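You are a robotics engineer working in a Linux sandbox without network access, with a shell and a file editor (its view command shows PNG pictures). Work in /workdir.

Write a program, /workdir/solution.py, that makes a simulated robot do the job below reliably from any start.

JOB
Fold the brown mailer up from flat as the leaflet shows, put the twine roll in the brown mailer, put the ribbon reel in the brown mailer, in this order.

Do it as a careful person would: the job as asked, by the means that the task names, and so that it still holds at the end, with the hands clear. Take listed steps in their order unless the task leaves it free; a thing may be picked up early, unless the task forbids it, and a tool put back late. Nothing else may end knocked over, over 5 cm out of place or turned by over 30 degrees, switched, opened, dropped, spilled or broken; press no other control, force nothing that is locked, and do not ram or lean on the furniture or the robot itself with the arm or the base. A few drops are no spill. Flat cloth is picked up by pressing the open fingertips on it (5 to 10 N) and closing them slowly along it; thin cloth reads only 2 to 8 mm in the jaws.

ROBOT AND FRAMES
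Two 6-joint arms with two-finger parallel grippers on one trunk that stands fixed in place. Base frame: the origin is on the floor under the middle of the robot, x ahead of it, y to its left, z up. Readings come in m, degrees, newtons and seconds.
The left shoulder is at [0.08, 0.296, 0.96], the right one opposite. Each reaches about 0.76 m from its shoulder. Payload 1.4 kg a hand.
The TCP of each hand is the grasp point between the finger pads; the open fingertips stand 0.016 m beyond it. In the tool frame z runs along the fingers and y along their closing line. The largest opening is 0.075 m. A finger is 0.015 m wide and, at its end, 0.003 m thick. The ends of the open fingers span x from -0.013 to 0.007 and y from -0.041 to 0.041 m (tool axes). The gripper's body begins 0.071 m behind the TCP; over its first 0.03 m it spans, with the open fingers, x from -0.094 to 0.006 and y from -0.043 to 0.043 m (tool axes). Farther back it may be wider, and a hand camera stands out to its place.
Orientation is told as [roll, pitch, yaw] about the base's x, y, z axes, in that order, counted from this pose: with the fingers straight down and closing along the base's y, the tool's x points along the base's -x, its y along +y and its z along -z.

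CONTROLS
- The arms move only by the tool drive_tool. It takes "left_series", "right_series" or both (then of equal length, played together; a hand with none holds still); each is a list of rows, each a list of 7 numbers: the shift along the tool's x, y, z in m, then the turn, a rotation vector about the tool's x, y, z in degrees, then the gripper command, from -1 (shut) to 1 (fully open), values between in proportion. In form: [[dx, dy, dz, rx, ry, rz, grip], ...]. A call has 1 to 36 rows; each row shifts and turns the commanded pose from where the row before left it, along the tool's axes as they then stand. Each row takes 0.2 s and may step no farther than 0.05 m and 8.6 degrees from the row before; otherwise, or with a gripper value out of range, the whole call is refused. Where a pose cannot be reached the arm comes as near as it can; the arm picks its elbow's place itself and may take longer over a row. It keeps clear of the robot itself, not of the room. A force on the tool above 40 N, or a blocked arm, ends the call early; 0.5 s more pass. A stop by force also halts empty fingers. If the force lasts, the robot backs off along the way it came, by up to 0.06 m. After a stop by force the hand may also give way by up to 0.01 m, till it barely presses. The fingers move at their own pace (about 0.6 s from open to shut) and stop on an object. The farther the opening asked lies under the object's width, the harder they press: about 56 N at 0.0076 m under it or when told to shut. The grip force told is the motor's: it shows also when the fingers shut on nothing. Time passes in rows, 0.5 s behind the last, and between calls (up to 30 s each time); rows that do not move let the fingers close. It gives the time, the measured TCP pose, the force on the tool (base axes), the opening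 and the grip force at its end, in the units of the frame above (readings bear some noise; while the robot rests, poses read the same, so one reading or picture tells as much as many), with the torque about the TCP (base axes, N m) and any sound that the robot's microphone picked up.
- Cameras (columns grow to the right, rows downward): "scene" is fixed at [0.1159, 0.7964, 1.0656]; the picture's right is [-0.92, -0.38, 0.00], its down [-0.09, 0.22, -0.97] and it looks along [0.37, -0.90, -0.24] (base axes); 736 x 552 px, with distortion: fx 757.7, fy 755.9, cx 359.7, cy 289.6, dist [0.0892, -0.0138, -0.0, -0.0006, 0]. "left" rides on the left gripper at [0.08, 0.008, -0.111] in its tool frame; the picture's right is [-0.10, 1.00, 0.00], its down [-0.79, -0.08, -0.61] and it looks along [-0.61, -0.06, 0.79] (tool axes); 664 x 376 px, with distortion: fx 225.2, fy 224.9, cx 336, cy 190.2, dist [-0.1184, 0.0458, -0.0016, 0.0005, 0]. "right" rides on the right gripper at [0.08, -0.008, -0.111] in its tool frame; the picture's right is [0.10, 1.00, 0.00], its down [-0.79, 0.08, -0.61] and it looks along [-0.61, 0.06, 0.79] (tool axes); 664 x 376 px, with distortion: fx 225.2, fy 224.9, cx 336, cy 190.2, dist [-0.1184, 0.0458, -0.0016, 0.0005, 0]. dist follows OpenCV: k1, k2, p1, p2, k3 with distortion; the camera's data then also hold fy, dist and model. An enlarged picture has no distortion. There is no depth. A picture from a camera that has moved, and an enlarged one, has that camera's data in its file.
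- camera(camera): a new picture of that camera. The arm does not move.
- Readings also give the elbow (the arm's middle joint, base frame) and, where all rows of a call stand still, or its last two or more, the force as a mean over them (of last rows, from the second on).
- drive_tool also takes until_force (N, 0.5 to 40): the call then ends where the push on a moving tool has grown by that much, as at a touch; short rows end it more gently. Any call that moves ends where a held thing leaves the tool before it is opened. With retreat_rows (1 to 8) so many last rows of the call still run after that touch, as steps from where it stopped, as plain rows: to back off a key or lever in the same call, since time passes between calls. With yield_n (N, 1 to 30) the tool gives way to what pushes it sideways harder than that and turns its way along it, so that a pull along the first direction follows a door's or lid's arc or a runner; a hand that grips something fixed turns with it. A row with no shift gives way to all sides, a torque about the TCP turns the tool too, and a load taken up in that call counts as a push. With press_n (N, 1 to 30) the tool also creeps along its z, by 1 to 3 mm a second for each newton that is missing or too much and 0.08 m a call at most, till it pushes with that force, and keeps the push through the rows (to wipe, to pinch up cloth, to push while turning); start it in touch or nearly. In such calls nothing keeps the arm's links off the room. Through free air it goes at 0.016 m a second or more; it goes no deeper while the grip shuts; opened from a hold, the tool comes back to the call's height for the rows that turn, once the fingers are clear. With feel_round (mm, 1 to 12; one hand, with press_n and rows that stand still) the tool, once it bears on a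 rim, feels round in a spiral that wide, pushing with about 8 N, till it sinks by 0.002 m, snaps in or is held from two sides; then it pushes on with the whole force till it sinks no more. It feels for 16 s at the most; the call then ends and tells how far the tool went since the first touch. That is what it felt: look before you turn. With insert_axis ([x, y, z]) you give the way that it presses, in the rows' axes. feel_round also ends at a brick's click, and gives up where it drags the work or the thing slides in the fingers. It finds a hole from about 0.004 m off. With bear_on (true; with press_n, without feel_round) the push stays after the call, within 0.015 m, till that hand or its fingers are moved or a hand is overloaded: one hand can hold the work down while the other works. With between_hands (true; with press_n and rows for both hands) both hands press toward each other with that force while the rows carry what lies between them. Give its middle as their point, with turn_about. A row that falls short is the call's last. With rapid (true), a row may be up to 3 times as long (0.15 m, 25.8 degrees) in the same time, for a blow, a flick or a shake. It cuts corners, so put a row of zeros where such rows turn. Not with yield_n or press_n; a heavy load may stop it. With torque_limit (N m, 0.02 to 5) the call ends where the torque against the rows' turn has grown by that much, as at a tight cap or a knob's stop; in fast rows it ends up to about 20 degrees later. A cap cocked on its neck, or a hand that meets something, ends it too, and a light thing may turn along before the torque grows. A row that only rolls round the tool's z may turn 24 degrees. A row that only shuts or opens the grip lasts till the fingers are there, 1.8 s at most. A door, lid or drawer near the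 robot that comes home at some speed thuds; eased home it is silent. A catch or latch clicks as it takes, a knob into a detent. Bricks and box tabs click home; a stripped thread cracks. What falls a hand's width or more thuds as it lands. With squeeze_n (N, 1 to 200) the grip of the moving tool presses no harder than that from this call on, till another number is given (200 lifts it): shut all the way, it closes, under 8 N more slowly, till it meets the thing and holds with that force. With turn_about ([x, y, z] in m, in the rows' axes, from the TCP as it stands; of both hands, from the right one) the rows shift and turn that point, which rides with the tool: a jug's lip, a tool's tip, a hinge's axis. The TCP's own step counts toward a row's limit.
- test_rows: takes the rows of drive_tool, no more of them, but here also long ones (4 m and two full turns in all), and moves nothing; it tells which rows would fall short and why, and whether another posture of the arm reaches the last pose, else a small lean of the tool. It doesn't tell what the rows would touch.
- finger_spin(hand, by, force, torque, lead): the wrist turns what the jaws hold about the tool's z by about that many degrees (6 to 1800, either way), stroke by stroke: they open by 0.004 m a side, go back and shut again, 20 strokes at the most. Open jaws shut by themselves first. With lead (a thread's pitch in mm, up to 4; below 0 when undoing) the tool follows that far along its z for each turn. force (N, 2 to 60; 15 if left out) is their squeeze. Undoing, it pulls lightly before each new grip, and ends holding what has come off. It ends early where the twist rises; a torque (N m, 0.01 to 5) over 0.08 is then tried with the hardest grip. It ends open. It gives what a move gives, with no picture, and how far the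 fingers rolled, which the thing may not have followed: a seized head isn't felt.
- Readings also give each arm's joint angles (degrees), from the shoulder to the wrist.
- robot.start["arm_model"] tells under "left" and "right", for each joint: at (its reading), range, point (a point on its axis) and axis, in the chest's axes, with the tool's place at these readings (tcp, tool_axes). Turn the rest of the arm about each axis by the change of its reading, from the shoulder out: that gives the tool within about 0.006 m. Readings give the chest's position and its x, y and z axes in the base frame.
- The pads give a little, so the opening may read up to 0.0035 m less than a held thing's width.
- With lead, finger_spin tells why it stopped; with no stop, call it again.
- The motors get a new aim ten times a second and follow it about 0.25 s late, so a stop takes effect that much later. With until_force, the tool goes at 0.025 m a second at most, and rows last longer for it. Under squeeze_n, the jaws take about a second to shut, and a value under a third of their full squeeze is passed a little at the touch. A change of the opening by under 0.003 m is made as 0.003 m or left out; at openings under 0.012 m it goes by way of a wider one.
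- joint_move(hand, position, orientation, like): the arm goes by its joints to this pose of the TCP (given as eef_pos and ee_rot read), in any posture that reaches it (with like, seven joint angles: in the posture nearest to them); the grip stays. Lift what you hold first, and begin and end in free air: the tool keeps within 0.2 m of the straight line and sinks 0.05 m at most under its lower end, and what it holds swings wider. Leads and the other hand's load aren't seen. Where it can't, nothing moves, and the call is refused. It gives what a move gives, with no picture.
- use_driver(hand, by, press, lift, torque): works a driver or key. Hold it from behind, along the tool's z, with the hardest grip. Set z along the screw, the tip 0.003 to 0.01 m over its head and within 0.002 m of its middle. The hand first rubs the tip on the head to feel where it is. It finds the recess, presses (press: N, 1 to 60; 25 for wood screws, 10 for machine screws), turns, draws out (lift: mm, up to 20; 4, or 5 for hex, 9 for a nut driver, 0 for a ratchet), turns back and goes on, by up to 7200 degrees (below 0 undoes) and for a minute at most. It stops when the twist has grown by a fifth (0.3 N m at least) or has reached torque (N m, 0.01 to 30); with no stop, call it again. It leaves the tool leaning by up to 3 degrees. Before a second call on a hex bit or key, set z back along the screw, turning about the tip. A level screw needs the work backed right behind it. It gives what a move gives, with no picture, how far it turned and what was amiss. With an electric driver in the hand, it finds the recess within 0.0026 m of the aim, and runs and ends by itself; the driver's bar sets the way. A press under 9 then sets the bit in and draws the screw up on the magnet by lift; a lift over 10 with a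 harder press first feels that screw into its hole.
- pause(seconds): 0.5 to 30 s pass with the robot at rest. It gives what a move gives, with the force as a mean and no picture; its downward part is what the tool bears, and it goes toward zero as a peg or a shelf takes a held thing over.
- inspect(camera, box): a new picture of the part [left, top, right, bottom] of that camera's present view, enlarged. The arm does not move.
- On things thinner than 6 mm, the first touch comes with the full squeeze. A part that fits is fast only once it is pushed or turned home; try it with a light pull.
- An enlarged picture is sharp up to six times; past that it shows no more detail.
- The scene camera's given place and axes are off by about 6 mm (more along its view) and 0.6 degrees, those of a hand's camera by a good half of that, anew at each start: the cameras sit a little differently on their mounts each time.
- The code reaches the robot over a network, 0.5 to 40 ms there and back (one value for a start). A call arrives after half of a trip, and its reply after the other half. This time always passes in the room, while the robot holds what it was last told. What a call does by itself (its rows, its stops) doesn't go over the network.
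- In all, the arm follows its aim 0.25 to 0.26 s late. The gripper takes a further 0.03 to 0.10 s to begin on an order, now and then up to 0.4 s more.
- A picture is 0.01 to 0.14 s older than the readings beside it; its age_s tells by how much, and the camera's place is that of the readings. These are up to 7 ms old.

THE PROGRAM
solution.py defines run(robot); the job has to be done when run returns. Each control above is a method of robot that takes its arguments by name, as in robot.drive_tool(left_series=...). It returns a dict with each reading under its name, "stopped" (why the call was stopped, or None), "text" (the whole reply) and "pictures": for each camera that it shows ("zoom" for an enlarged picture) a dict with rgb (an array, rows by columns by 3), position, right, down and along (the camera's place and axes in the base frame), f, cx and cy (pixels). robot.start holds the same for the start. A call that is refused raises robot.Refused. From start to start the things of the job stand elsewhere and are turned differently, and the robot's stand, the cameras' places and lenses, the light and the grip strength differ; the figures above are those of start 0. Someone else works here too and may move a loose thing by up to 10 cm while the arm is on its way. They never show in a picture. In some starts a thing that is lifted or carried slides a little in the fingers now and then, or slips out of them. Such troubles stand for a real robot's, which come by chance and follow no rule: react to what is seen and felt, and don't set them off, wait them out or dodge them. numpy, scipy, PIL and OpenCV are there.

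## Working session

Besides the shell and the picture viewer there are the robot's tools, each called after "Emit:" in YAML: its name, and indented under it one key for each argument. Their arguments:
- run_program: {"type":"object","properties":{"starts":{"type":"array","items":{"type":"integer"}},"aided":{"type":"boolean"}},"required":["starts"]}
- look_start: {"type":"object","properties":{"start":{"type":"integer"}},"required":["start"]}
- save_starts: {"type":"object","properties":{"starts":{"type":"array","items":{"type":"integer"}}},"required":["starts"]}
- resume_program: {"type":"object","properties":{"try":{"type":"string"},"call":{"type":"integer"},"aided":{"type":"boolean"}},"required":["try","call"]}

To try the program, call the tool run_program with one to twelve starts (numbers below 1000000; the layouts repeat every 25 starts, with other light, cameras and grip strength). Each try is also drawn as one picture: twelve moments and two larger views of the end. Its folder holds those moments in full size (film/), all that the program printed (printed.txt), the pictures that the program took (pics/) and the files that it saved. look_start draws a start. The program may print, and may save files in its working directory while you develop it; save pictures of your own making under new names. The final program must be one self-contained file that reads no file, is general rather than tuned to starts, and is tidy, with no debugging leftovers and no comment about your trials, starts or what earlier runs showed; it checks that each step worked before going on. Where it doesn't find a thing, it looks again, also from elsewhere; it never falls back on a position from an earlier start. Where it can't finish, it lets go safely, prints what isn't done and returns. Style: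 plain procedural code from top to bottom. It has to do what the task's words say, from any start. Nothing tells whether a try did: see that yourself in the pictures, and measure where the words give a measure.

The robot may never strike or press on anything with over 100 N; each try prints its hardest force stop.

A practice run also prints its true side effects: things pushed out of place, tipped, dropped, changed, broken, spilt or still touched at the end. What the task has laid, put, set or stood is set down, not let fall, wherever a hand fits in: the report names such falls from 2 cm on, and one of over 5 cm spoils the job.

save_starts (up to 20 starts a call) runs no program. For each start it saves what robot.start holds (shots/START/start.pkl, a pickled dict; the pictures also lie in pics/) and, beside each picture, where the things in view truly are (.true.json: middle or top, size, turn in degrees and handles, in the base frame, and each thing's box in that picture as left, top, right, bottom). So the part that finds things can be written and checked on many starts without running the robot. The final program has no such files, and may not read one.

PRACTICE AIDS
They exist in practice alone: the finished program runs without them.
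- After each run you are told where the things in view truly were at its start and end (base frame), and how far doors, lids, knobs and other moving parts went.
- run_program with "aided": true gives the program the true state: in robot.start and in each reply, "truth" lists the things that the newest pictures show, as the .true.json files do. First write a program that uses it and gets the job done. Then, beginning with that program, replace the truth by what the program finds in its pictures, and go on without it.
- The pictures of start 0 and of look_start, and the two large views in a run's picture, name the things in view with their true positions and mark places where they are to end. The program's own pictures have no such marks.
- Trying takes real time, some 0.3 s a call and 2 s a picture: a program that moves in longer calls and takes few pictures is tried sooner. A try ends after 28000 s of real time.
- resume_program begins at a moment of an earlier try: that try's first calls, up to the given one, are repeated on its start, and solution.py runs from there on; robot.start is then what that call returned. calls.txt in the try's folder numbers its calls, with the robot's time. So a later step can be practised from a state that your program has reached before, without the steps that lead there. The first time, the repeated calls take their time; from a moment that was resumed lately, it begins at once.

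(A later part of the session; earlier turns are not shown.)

```bash
cd /workdir && sed -n 620,1240p solution.py
```

```text
        F = fit([pic], X, {}, {}, FREE)
        if F['hits'] > 90 and F['share'] > 0.75:
            learn_cast(pic, panels(F['X'], {}))
            return F
    return None


def find_flat():
    """The flat blank's pose to within a few centimetres."""
    for h in (None, 'right', 'left'):
        if h:
            approach(h, (*view_pose(A(0.48, 0, TABLE), stance(0, 0, 15), 0.33), 0))
        F = sight_flat(look(h or 'scene'))
        if h:
            retire(h)
        if F:
            return flat_pose(*F['X'][1][:2], yaw_of(F['X']))
    return None


def solve_errors(views, X):
    """Joint offsets, camera mounts and the blank's pose that best explain all views of it."""
    weights = [np.linalg.inv(np.linalg.cholesky(F['cov'] + play(pic, F))) for pic, F in views]

    def unpack(x):
        return (dict(left=x[0:6], right=x[6:12]), dict(left=x[12:18], right=x[18:24], scene=x[24:30]),
                flat_pose(X[1][0] + x[30] / 1000, X[1][1] + x[31] / 1000, yaw_of(X) + x[32]))

    def misfit(x):
        offset, mount, (R, t) = unpack(x)
        out = []
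        for (pic, F), weight in zip(views, weights):
            Rc, tc = corrected(pic, offset.get(pic['camera']), mount[pic['camera']])
            Rp, tp = camera_pose(pic)
            Q = Rp @ Rc.T
            out.append(weight @ np.r_[tp + Q @ (t - tc) - F['X'][1], np.radians(rotvec(Q @ R @ F['X'][0].T))])
        prior = np.r_[[0.7, 0.7, 1.5, 2.5, 2.5, 2.5] * 2, [3.5, 3.5, 5, 0.4, 0.4, 0.4] * 2, 6, 6, 10, 0.7, 0.7, 0.7,
                      50, 50, 10]
        return np.r_[np.concatenate(out), x / prior]

    solution = least_squares(misfit, np.zeros(33), loss='soft_l1', f_scale=2.5)
    S['offset'], S['mount'], S['X'] = unpack(solution.x)
    return np.sqrt(np.mean(solution.fun[:-33].reshape(-1, 6) ** 2, 1))


def play(pic, F):
    """How much a camera's place wavers from view to view, as a doubt about what it sees."""
    d = F['X'][1] - pic['position']
    lever = np.eye(6)
    lever[:3, 3:] = np.cross(np.eye(3), d).T
    return lever @ np.diag(np.r_[[0.0008] * 3, np.radians([0.12] * 3)] ** 2) @ lever.T


def calibrate():
    """Learn the errors of arms and cameras from many views of the flat blank. False if it moved meanwhile."""
    X = find_flat()
    if X is None:
        return False
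    first = look('scene')
    views = [(first, sight_flat(first, X))]
    target = np.clip(X[1] + X[0] @ A(0, 0.05, 0), [0.42, -0.08, 0], [0.5, 0.08, 1])
    for h in HANDS:
        s = SIDE[h]
        for az, tilt, lean in VIEWS:
            poses = [view_pose(target - k * A(0.02, 0.02 * s, 0), stance(s * az, s * tilt, lean)) for k in range(5)]
            poses = [pose for pose in poses if inverse(h, *pose)[1] > 8]
            if poses and go(h, *swing(h, *poses[0], 0), step=0.045):
                pic = look(h)
                views.append((pic, sight_flat(pic, X)))
        retire(h)
    last = look('scene')
    views.append((last, sight_flat(last, X)))
    if views[0][1] and views[-1][1]:
        before, after = (project(last, BLANK['base']['points'] @ F['X'][0].T + F['X'][1])
                         for _, F in (views[0], views[-1]))
        if np.linalg.norm(after - before, axis=1).mean() > 2.5:
            return False
    views = [view for view in views if view[1]]
    if len(views) < 10:
        return False
    misfit = solve_errors(views, X)
    return all(sum(pic['camera'] == h and m < 3 for (pic, F), m in zip(views, misfit)) >= 5 for h in HANDS)


# ---------------------------------------------------------------- the table and the two things

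THINGS = {'twine roll': (0.025, 0.038, 0.005), 'ribbon reel': (0.027, 0.020, 0)}
RING = A(*[(cos(a), sin(a), 0) for a in range(0, 360, 20)])
OVERVIEWS = ((0.33, 0.28, -4), (0.36, 0.28, 28), (0.42, 0.12, 5), (0.42, 0.4, 15))


def ramp(v, low, high):
    return np.clip((v - low) / (high - low), 0, 1)


def prepare(pic):
    """Mark what the robot and the mailer cover in a picture."""
    mailer = silhouette(pic, panels(S['X'], S['folds']))
    pic['covered'] = np.maximum(pic['robot'], cv2.dilate(mailer, np.ones((7, 7))))
    return pic


def likeness(pic, name, places, gap):
    """From 0 to 1, how much the picture looks as if the thing stood at each of the places."""
    radius, height, rounding = THINGS[name]
    foot = np.c_[places, np.full(len(places), TABLE)][:, None]
    behind = np.sum((pic['position'] - foot) * RING, 2) < radius
    level = foot + A(0, 0, 1) * np.where(behind, height - rounding, rounding)[..., None]
    points = np.stack([level + (radius - gap) * RING, level + (radius + gap) * RING,
                       foot + A(0, 0, height) + 0.45 * radius * RING], 1)
    q = project(pic, points.reshape(-1, 3)).reshape(*points.shape[:3], 2)
    seen = in_view(pic, points.reshape(-1, 3), 2).reshape(q.shape[:3]) & (sample(pic['covered'], q) < 0.5)
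    red, yellow, light = (sample(pic[k], q).transpose(1, 0, 2) for k in ('red', 'yellow', 'light'))
    light = np.log(light + 3)
    contrast = np.sqrt((red[0] - red[1]) ** 2 + (yellow[0] - yellow[1]) ** 2 + 0.04 * (light[0] - light[1]) ** 2)
    lamplight = np.clip(np.median(red[1] + yellow[1], 1)[:, None] / 4 + 0.015, 0, 0.05)
    outline = ramp(contrast, 0.03, 0.1) * ramp(red[1] - 2 * lamplight, 0.04, 0) * ramp(yellow[1], 0.25, 0.18)
    red, yellow = red[2] - lamplight, yellow[2] - lamplight
    if name == 'twine roll':
        top = ramp(red + yellow, 0.15, 0.27) * ramp(red, 0.35, 0.28) * ramp(red, 0.03, 0.08)
    else:
        top = ramp(light[2] - np.median(light[1], 1)[:, None], -0.05, 0.15) * ramp(red, -0.025, 0)
        top *= ramp(yellow, 0.2, 0.15) * ramp(yellow, 0, 0.035)
    return np.prod([np.mean(valid * score, 1) / np.maximum(np.mean(valid, 1), 0.75)
                    for valid, score in ((seen[:, 0] & seen[:, 1], outline), (seen[:, 2], top))], 0)


def spot(pic, name, near=None):
    """How well the thing is seen, and where on the table."""
    places = GRID[::2, ::2].reshape(-1, 2)
    places = places[(np.abs(places[:, 0] - 0.48) < 0.3) & (np.abs(places[:, 1]) < 0.56)]
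    if near is not None:
        places = places[np.linalg.norm(places - near, axis=1) < 0.15]
    coarse = likeness(pic, name, places, 0.008)
    steps = np.arange(-0.012, 0.0121, 0.001)
    around = places[np.argmax(coarse)] + np.stack(np.meshgrid(steps, steps), 2).reshape(-1, 2)
    fine = likeness(pic, name, around, 0.004)
    return (coarse.max() + fine.max()) / 2, np.average(around, 0, np.maximum(fine - 0.85 * fine.max(), 0) + 1e-9)


def overview(h, x, y, lean):
    approach(h, (A(x, -SIDE[h] * y, 1), stance(0, 0, lean), 0))
    return prepare(look(h))


def find_thing(name, pics=()):
    """Note where a thing stands, looking from more and more places until it is plainly seen."""
    found = [spot(pic, name) for pic in pics]
    for view in OVERVIEWS[2 if pics else 0:]:
        for h in HANDS if name == 'twine roll' else HANDS[::-1]:
            if not any(score > 0.85 for score, _ in found):
                found.append(spot(overview(h, *view), name))
                retire(h)
    score, place = max(found, key=lambda sighting: sighting[0])
    S['at'][name] = place
    return score > 0.7


def area(shapes):
    """The cells of the grid under these outlines."""
    mask = np.zeros(GRID.shape[:2], np.uint8)
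    for shape in shapes:
        cv2.fillPoly(mask, [np.round((shape[:, 1::-1] - GRID[0, 0, ::-1]) / CELL * 8).astype(np.int32)], 1, shift=3)
    return mask > 0


def cell(places):
    index = np.round((places[..., :2] - GRID[0, 0]) / CELL).astype(int)
    return tuple(np.clip(index, 0, A(*GRID.shape[:2]).astype(int) - 1).T)


def footprint(X, folds):
    return [BLANK[name]['loops'][0] @ R.T + t for name, (R, t) in panels(X, folds).items()]


def distance_to(cells):
    return cv2.distanceTransform((~cells).astype(np.uint8), cv2.DIST_L2, 5) * CELL


def table_colours(pics):
    """The colours of the table's plane as most pictures show them, its brightness being 1."""
    views = []
    for pic in pics:
        covered, seen = from_above(pic, pic['covered'], 0)
        layers = np.array([from_above(pic, pic[k], 0)[0] for k in ('red', 'yellow', 'light')])
        seen &= covered < 0.5
        middle = seen & (np.abs(GRID[..., 0] - 0.48) < 0.14) & (np.abs(GRID[..., 1]) < 0.27)
        if middle.any():
            layers[2] /= np.median(layers[2][middle])
            views.append(np.where(seen, layers, np.inf))
    views = np.sort(views, 0)
    return np.take_along_axis(views, np.maximum(np.isfinite(views).sum(0) - 1, 0)[None] // 2, 0)[0]


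def survey(pics):
    """Find the table's edges and the leaflet that stands at its back."""
    red, yellow, light = table_colours(pics)
    x, y, seen = GRID[:, 0, 0], GRID[0, :, 1], np.isfinite(red)
    for place in S['at'].values():
        seen &= np.linalg.norm(GRID - place, axis=2) > 0.06
    foreign = seen & ((np.abs(red + 0.05) > 0.1) | (np.abs(yellow + 0.025) > 0.1))

    def share(cells, band, axis):
        return np.compress(band, cells, axis).sum(axis) / np.maximum(np.compress(band, seen, axis).sum(axis), 6)

    near = x[(x < 0.45) & (share(foreign, np.abs(y) < 0.25, 1) > 0.6)].max(initial=x[seen.any(1)][0])
    left = y[(y > 0.2) & (share(foreign, np.abs(x - near - 0.2) < 0.15, 0) > 0.7)].min(initial=0.6)
    floor = share(seen & (red > 0.3), np.abs(x - near - 0.06) < 0.04, 0) > 0.5
    right = y[(y < -0.15) & floor].max(initial=-1)
    right = right if right > -1 else min(place[1] for place in S['at'].values()) - 0.05
    white = seen & (light > 1.35) & (red + yellow > 0) & (GRID[..., 0] > near + 0.3) & (y > right) & (y < left)
    white = cv2.morphologyEx(white.astype(np.uint8), cv2.MORPH_OPEN, np.ones((2, 6))) > 0
    S['leaflet'] = np.maximum.accumulate(white, 0)
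    S['edges'] = near, x[white.any(1)].min(initial=0.8), right, left


# ---------------------------------------------------------------- keeping track of the mailer

def match(pic, X, folds):
    loose = {name: 10 for name, angle in folds.items() if angle and not name.endswith('ear')}
    return fit([pic], X, folds, loose, (10, 10, 1.5, 0.3, 0.3, 4), (16, 12, 8, 6, 4, 3, 3))


def merit(F):
    return F['hits'] * (1.5 - 0.5 / max(F['share'], 0.01))


def search_near(pic):
    """Poses within about 12 cm of the last known one whose outline covers the most card."""
    card, steps = (2 * pic['card'] - 1) * (1 - pic['robot']), np.arange(-0.12, 0.121, 0.024)
    poses = [flat_pose(S['X'][1][0] + dx, S['X'][1][1] + dy, yaw_of(S['X']) + turn)
             for dx in steps for dy in steps for turn in (-20, 0, 20)]
    return sorted(poses, key=lambda X: -np.sum(card * silhouette(pic, panels(X, S['folds']))))[:4]


def observe(h, *guesses):
    """Update the mailer's pose from a new picture, and note how its flaps are seen to stand.
    The guesses are other ways that they may stand. Tells how far it lay from where it was thought to be."""
    states = [{**S['folds'], **guess} for guess in ({}, *guesses)]
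    for attempt, camera in enumerate((h, 'scene', OTHER[h], h)):
        pic = look(camera)
        best = max((match(pic, S['X'], folds) for folds in states), key=merit)
        if best['share'] < 0.7 and (attempt == 3 or not S['pins']):
            poses = search_near(pic) if S['folds'] else search_flat(pic, range(0, 360, 4))
            best = max([best] + [match(pic, X, folds) for X in poses for folds in states], key=merit)
        if best['share'] > 0.55 and best['hits'] > 40:
            moved = np.linalg.norm((best['X'][1] - S['X'][1])[:2])
            S.update(X=flat_pose(*best['X'][1][:2], yaw_of(best['X'])), seen=best['folds'], picture=pic)
            return moved
    raise Stuck('the mailer is no longer seen as it should stand')


def adopt(*flaps):
    """Take these flaps to stand as they were last seen. Gives the first one's angle."""
    S['folds'].update({flap: S['seen'][flap] for flap in flaps if flap in S['seen']})
    return S['folds'].get(flaps[0], 0)


def ear_contrast(pic, name, folds):
    """From 0 to 1, how plainly the picture shows an edge where an ear's free edges would be with these folds."""
    (R, t), ear = panels(S['X'], folds)[name], BLANK[name]
    free = np.all(np.abs(ear['points'][:, :2]) > (0.089, 0.06), 1)
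    P, along = ear['points'][free] @ R.T + t, ear['tangents'][free] @ R.T
    q = project(pic, P)
    across = unit(project(pic, P + 1e-4 * along) - q)[:, ::-1] * (1, -1)
    light = np.log(sample(pic['light'], q[:, None] + np.arange(-4, 5)[:, None] * across[:, None]) + 3)
    step = np.abs(light[:, 3:] - light[:, :-3]).max(1)
    return np.mean(ramp(step, 0.08, 0.25) * in_view(pic, P, 4) * (sample(pic['robot'], q) < 0.5))


def sticks_out(h, wall):
    """Whether the last picture shows a wall's ear standing out to the side, and not folded in."""
    name = f'{h} {wall} ear'
    leans = (58, 61, 64, 67) if wall == 'back' else (72, 76, 80)
    outside, inside = (max(ear_contrast(S['picture'], name, {wall: lean, name: angle})
                           for angle in angles for lean in leans)
                       for angles in (range(-40, 76, 4), range(76, 112, 4)))
    return outside > max(1.25 * inside, 0.07)


# ---------------------------------------------------------------- hands on the mailer

FLAPS = {'front': (0, -51.5, 0, 52.5), 'back': (0, 51.5, 180, 53), 'tuck': (0, 204.5, 180, 45.2),
         'right inner': (148.2, 0, 90, 51), 'left inner': (-148.2, 0, -90, 51),
         'right outer': (88.2, 0, 90, 53), 'left outer': (-88.2, 0, -90, 53), 'floor': (0, 0, 90, 0)}
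TIP = (-4, 0, 16)


def frame(flap, X=None):
    """Axes on the table under a flap's crease: x along the crease, y away from the flap.
    The floor's stand under its middle, with x toward the lid."""
    R, t = X or S['X']
    u, v, turn, _ = FLAPS[flap]
    return R @ rot(z=turn), t + R @ A(u, v, 0) / 1000


def tool_pose(F, place, R, tip=TIP):
    R = F[0] @ R
    return F[1] + (F[0] @ A(*place) - R @ A(*tip)) / 1000, R


def aim(h, F, place, R, tip=TIP, opening=None, push=None):
    """The waypoint that brings a point of the hand to a place in the frame F (both in mm)."""
    p, R = tool_pose(F, place, R, tip)
    force = None if push is None else F[0] @ A(*push)
    return (*command(h, p, R, force, p + R @ A(*tip) / 1000), opening)


def tip_place(h, F, tip=TIP):
    p, R = true_pose(h)
    return F[0].T @ ((p - F[1]) * 1000 + R @ A(*tip))


def toe(lean):
    """The lowest point along the fingertip's width."""
    return np.interp(lean, (-6, 6), (-10, 1))


def margin(h, F, poses):
    return min(inverse(h, *tool_pose(F, place, R))[1] for place, R in poses)


def natural(h, F, places, tilt):
    """The tool's axes with this tilt in which these places are easiest to reach."""
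    options = [(stance(0, tilt, lean, flip), lean) for lean in (0, 10, 20) for flip in (False, True)]
    return max(options, key=lambda o: min(margin(h, F, [(place, o[0]) for place in places]), 10) - o[1] / 10)[0]


def hover(h, flap, place, R, *guesses, height=0.86):
    """Look at the mailer from above a flap, and follow it if it has moved."""
    for _ in range(3):
        approach(h, aim(h, frame(flap), place, R, opening=75), height)
        if observe(h, *guesses) < 0.012:
            break


def hold(h, F, place, R, press=20):
    """Pin the mailer's floor with the closed fingertips."""
    x, y = place
    off = aim(h, F, (x, y, 80), R)
    set_grip(h, 0, squeeze_n=200)
    approach(h, off)
    go(h, aim(h, F, (x, y, 12), R), step=0.02, still=1)
    go(h, aim(h, F, (x, y, 3), R, push=(0, 0, -3)), step=0.004)
    pin(h, aim(h, F, (x, y, 3), R, push=(0, 0, -press)), aim(h, F, (x, y, 3), R), aim(h, F, (x, y, 10), R), off)


# ---------------------------------------------------------------- starting a crease, moving the mailer

def crack_point(h, flap, grasp, z, tilt, opening, press=0.):
    """The waypoint that sets the inner finger on the card behind a crease, the outer one being at the flap's edge."""
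    along, lean, flip = grasp
    return aim(h, frame(flap), (along, 70.5 - FLAPS[flap][3], z), stance(0, tilt, lean, flip),
               (toe(lean), (1 - 2 * flip) * (opening / 2 + 1.5), 16), push=(0, 0, -press))


def crack(h, flap, grasp, press, squeeze):
    """One finger pins the card behind a crease while the other squeezes the flap's edge up."""
    def point(*args):
        return crack_point(h, flap, grasp, *args)

    go(h, point(45, 3.5, 75), point(12, 3.5, 75), still=1)
    go(h, point(3, 3.5, 75, 3), step=0.004)
    bear_down(h, point(3, 3.5, 75, press))
    set_grip(h, 0, squeeze_n=squeeze, still=1)
    w = width(h)
    if w > 40:
        go(h, *[point(3, -t, w - 0.1 * t, press) for t in np.linspace(-3.5, 29, 8)[1:]], step=0.05)
        go(h, point(3, -29, w - 3, 6)[:2] + (75,), still=1)
    go(h, point(40, -10, 75)[:2] + (75,), point(80, 0, 75))


def grasps(*places):
    """Ways to stand over a flap: the place along its crease, the lean and which way round."""
    return [(along, lean, flip) for along in places for lean in (0, 12, 25) for flip in (0, 1)]


FRONT_GRASPS = grasps(-30, 30, -60, 60)


def choose_crack(h, flap, options):
    """The grasp with which the flap is easiest to crack."""
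    def ease(grasp):
        poses = (100, 0, 75), (3, 3.5, 75, 20), (3, -29, 55, 20)
        spare = min(inverse(h, *crack_point(h, flap, grasp, *pose)[:2])[1] for pose in poses)
        return min(spare, 12) + spare / 20 - grasp[1] / 5 - abs(grasp[0]) / 60

    return max(options, key=ease)


def set_ajar(h, flap, grasp, wanted):
    """Crack a flap's crease until the flap stays up by this angle."""
    for attempt in range(8):
        hover(h, flap, (grasp[0], -20, 85), stance(0, 0, *grasp[1:]))
        angle = adopt(flap)
        if angle > wanted - 2 * np.clip(attempt - 2, 0, 3):
            return
        if attempt < 7:
            crack(h, flap, grasp, *((20, 15) if attempt < 2 else (24, 18)))
            S['folds'][flap] = max(angle, 0) + 9
    raise Stuck(f'the {flap} flap does not come up')


def on_table(place):
    return np.eye(3), A(*place[:2], TABLE)


def route(X, goal, steps=8):
    """Poses from one place to another, drawn back where the blank would brush the leaflet."""
    gap, turn, way = distance_to(S['leaflet']), wrap(yaw_of(goal) - yaw_of(X)), []
    for share in np.linspace(0, 1, steps + 1)[1:]:
        x, y, _ = X[1] + share * (goal[1] - X[1])
        for back in np.arange(0, 0.05, 0.004):
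            pose = flat_pose(x - back, y, yaw_of(X) + share * turn)
            if gap[cell(np.vstack(footprint(pose, S['folds'])))].min() > 0.015:
                break
        way.append(pose)
    return way


def at_station(goal, slack=1):
    return max(np.linalg.norm(S['X'][1] - goal[1]) / 0.025, abs(wrap(yaw_of(S['X']) - yaw_of(goal))) / 6) < slack


def under(X, spot):
    return on_table(X[1] + X[0] @ spot)


def plan_slide(way):
    """How many steps of the way both hands can slide the blank, and each one's spot on it and its axes for that."""
    plans = []
    for line in range(-40, 41, 10):
        poses = [X for X in [S['X']] + way if abs(line + wrap(yaw_of(X) - yaw_of(S['X']))) < 42]
        choice = {}
        for h in HANDS:
            spot, options = A(0, 0.015, 0) - SIDE[h] * 0.095 * S['X'][0].T @ A(-sin(line), cos(line), 0), []
            for tilt, lean in ((0, 0), (5, 12), (10, 25), (20, 35), (28, 42)):
                R, count = stance(0, SIDE[h] * tilt, lean), 0
                stroke = [((0, 0, 85), R), ((0, 0, -40), R)]
                while count < len(poses) and margin(h, under(poses[count], spot), stroke) > 6:
                    count += 1
                options.append((count - lean / 30, count, (spot, R)))
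            choice[h] = max(options, key=lambda option: option[0])
        merits, counts, _ = zip(*choice.values())
        plans.append((min(merits) + sum(merits) / 100 - abs(line) / 100, min(counts) - 1,
                      {h: choice[h][2] for h in HANDS}))
    return max(plans, key=lambda plan: plan[0])[1:]


def slide(goal, press=12):
    """Press the fingertips of both hands on the flat blank and slide it toward a pose.
    What friction keeps them short of its end is ordered on top."""
    steps, spots = plan_slide(route(S['X'], goal))
    if steps < 1:
        raise Stuck('the mailer is out of reach')

    def tips(X):
        return {h: under(X, spots[h][0])[1] for h in HANDS}

    def bear(stops, z, force=0., opening=0, **options):
        """Through stops, each with both tips' places and the places that they are drawn toward."""
        return drive({h: [aim(h, on_table(at[h]), (0, 0, z), spots[h][1], opening=opening,
                              push=force * (0.45 * unit(toward[h] - at[h]) - A(0, 0, 1))) for at, toward in stops]
                      for h in HANDS}, **options)

    for h in HANDS:
        approach(h, aim(h, under(S['X'], spots[h][0]), (0, 0, 85), spots[h][1], opening=75), 0.825)
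    if observe('left' if S['X'][1][1] > 0 else 'right') > 0.02:
        return [retire(h) for h in HANDS]
    way = [tips(X) for X in [S['X']] + route(S['X'], goal, 24)]
    ahead = way[1:] + [{h: 2 * way[-1][h] - way[-2][h] for h in HANDS}]
    stops = list(zip(way, ahead))[:3 * steps + 1]
    bear([(way[0], way[0])], 12, step=0.02, still=1)
    bear([(way[0], way[0])], 3, 3, step=0.005)
    for force in (0.6 * press, press):
        bear([(way[0], way[0])], 3, force, step=0.012, still=1)
    bear(stops[:1], 3, press, step=0.012)
    moving, (end, beyond), lead = bear(stops[1:], 3, press, step=0.05, still=3), stops[-1], dict.fromkeys(HANDS, 0)
    for attempt in range(4):
        now = {h: A(*tip_place(h, on_table((0, 0)))[:2] / 1000, TABLE) for h in HANDS}
        if not (moving and attempt < 3 and 0.004 < max(np.linalg.norm(end[h] - now[h]) for h in HANDS) < 0.035):
            break
        lead = {h: lead[h] + np.clip(end[h] - now[h], -0.012, 0.012) for h in HANDS}
        moving = bear([[{h: stop[h] + lead[h] for h in HANDS} for stop in (end, beyond)]], 3, press, still=3)
    across, before = now['left'] - now['right'], way[0]['left'] - way[0]['right']
    R = rot(z=np.degrees(np.arctan2(across[1], across[0]) - np.arctan2(before[1], before[0]))) @ S['X'][0]
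    S['X'] = R, (now['left'] + now['right']) / 2 - R @ A(0, 0.015, 0)
    bear([(now, now)], 3, press, step=0.012)
    bear([(now, now)], 10, step=0.012)
    bear([(now, now)], 85, opening=75)
    observe('left' if S['X'][1][1] > 0 else 'right')


def slide_to(goal):
    for _ in range(8):
        if not at_station(goal):
            slide(goal)
    if not at_station(goal, 2):
        raise Stuck('the mailer could not be slid to where both hands reach it')


def drag(h, grasp, way):
    """Pinch the front wall, which brings it upright, and draw the mailer through these poses."""
    along, lean, flip = grasp
    R, tip, middle = stance(0, 0, lean, flip), (toe(lean), 0, 16), -40 * cos(S['folds']['front'])

    def point(y, z, opening, force=0., X=None):
        return aim(h, frame('front', X), (along, y, z), R, tip, opening, (0, 0, -force))

    go(h, point(middle, 80, 42), point(middle, 38, 42), still=1)
    go(h, point(middle, 28, 42), step=0.005, still=1)
    for opening in (28, 21, 16):
        go(h, point(middle, 28, opening), squeeze_n=30)
    go(h, *[point(middle, 28, 0)] * 2, point(0, 28, 0, 1.5), step=0.008, still=1)
    set_grip(h, 0, squeeze_n=200, still=1)
    if 1 < width(h) < 5:
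        go(h, *[point(0, 28, 0, 1.5, X) for X in way], step=0.012, turn=4, still=2)
        S['X'] = min(way, key=lambda X: np.linalg.norm(tip_place(h, frame('front', X), tip)[:2] - (along, 0))
                     + np.linalg.norm(rotvec((X[0] @ R).T @ true_pose(h)[1])))
        S['folds']['front'] = 86
    go(h, point(-3, 28, 50), step=0.012, still=1)
    go(h, point(-3, 85, 50))
    hover(h, 'front', (along, -20, 85), R)
    adopt('front')


def choose_grasp(hands, way):
    """The hand and its grasp on the front wall that take the mailer farthest along the way, and how far that is."""
    options = []
    for h in hands:
        for grasp in FRONT_GRASPS:
            along, lean, flip = grasp
            R, spare = stance(0, 0, lean, flip), []
            for X in [S['X']] + way:
                spare.append(margin(h, frame('front', X), [((along, -25, 110), R), ((along, -25, 0), R)]))
                if spare[-1] < 4:
                    spare.pop()
                    break
            if spare:
                ease = 4 * len(spare) + min(*spare, 15) - lean / 5 - abs(along) / 15
                options.append((ease, h, grasp, len(spare) - 1))
    if not options:
        raise Stuck('the front wall is out of reach')
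    return max(options)[1:]


def move_mailer(hands, goal):
    """Draw the mailer to a pose by its front wall, in as many grasps as it takes."""
    for attempt in range(6):
        h, grasp, steps = choose_grasp(hands, route(S['X'], goal))
        retire(OTHER[h])
        planned = S['X']
        hover(h, 'front', (grasp[0], -20, 85), stance(0, 0, *grasp[1:]))
        if np.linalg.norm(S['X'][1] - planned[1]) < 0.02:
            drag(h, grasp, route(S['X'], goal)[:max(steps, 1)])
        if at_station(goal, 1 if attempt < 4 else 2):
            return retire(h)
    raise Stuck('the mailer could not be moved to where both hands reach it')


# ---------------------------------------------------------------- the front and back walls

def wall_point(h, F, along, R, angle, force=1., radius=40, down=0.):
    """The waypoint of a fingertip that pushes a wall up from outside."""
    normal = A(0, sin(angle), cos(angle))
    place = A(along, -radius * cos(angle), 1.5 + radius * sin(angle)) - 3 * normal
    return aim(h, F, place, R, push=normal * force * (0.033 * angle + 0.8) * 40 / radius + down * A(0, 0.4, -0.92))


def bear_on_wall(h, F, along, R):
    """Press the overfolded front wall farther down. Its ears stand on the side flaps; they may give, but not fold."""
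    def press(force):
        go(h, wall_point(h, F, along, R, 142, 0, down=force), step=0.012, still=3)
        return reading(h)[0][2]

    for force in (12, 17, 21):
        level = press(force)
    for _ in range(8):
        wait(3)
        if reading(h)[0][2] < level - 0.0015:
            force -= 4
            level = press(force)
    go(h, wall_point(h, F, along, R, 142, 1.5), step=0.012)


def overfold(h, flap, along, R, start):
    """Bend a wall well past upright, hold it there and let it come back slowly."""
    F = frame(flap)
    go(h, *[wall_point(h, F, along, R, a) for a in (*np.arange(start, 135, 15), 140)],
       wall_point(h, F, along, R, 142, 1.5), step=0.008)
    if flap == 'front':
        bear_on_wall(h, F, along, R)
    else:
        wait(25)
    go(h, *[wall_point(h, F, along, R, a, max(0, (a - 90) / 60)) for a in range(135, 60, -10)], step=0.008)
    go(h, aim(h, F, (along, -70, 60), R))


def slip_under(h, F, flap, along, edge, R):
    """Run the closed fingertips along the table, in under the raised edge of a flap."""
    z = np.clip(0.4 * FLAPS[flap][3] * sin(S['folds'][flap]), 4, 8)
    approach(h, aim(h, F, (along, edge - 27, 40), R, opening=0))
    go(h, aim(h, F, (along, edge - 17, z + 8), R), still=1)
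    go(h, aim(h, F, (along, edge - 14, z), R), step=0.004)
    go(h, aim(h, F, (along, edge + 10, z + 1), R), step=0.01)


def raise_front(h):
    for _ in range(3):
        along = -26 * np.sign(frame('front')[0][0, 0])
        set_ajar(h, 'front', choose_crack(h, 'front', grasps(along, 2 * along)), 15)
        F, angle = frame('front'), S['folds']['front']
        retire(h)
        hold(OTHER[h], F, (along, 65), natural(OTHER[h], F, [(along, 65, 3), (along, 110, 120)], -35))
        R = natural(h, F, [(along, -80, 50), (along, 30, 25)], 48)
        slip_under(h, F, 'front', along, -52.5, R)
        overfold(h, 'front', along, R, max(angle, 25))
        unpin(OTHER[h])
        S['folds'].update({'front': 85, 'left front ear': -10, 'right front ear': -10})
        hover(h, 'front', (along, -90, 85), natural(h, F, [(along, -90, 120)], 0), {'front': angle})
        if adopt('front') > 66:
```

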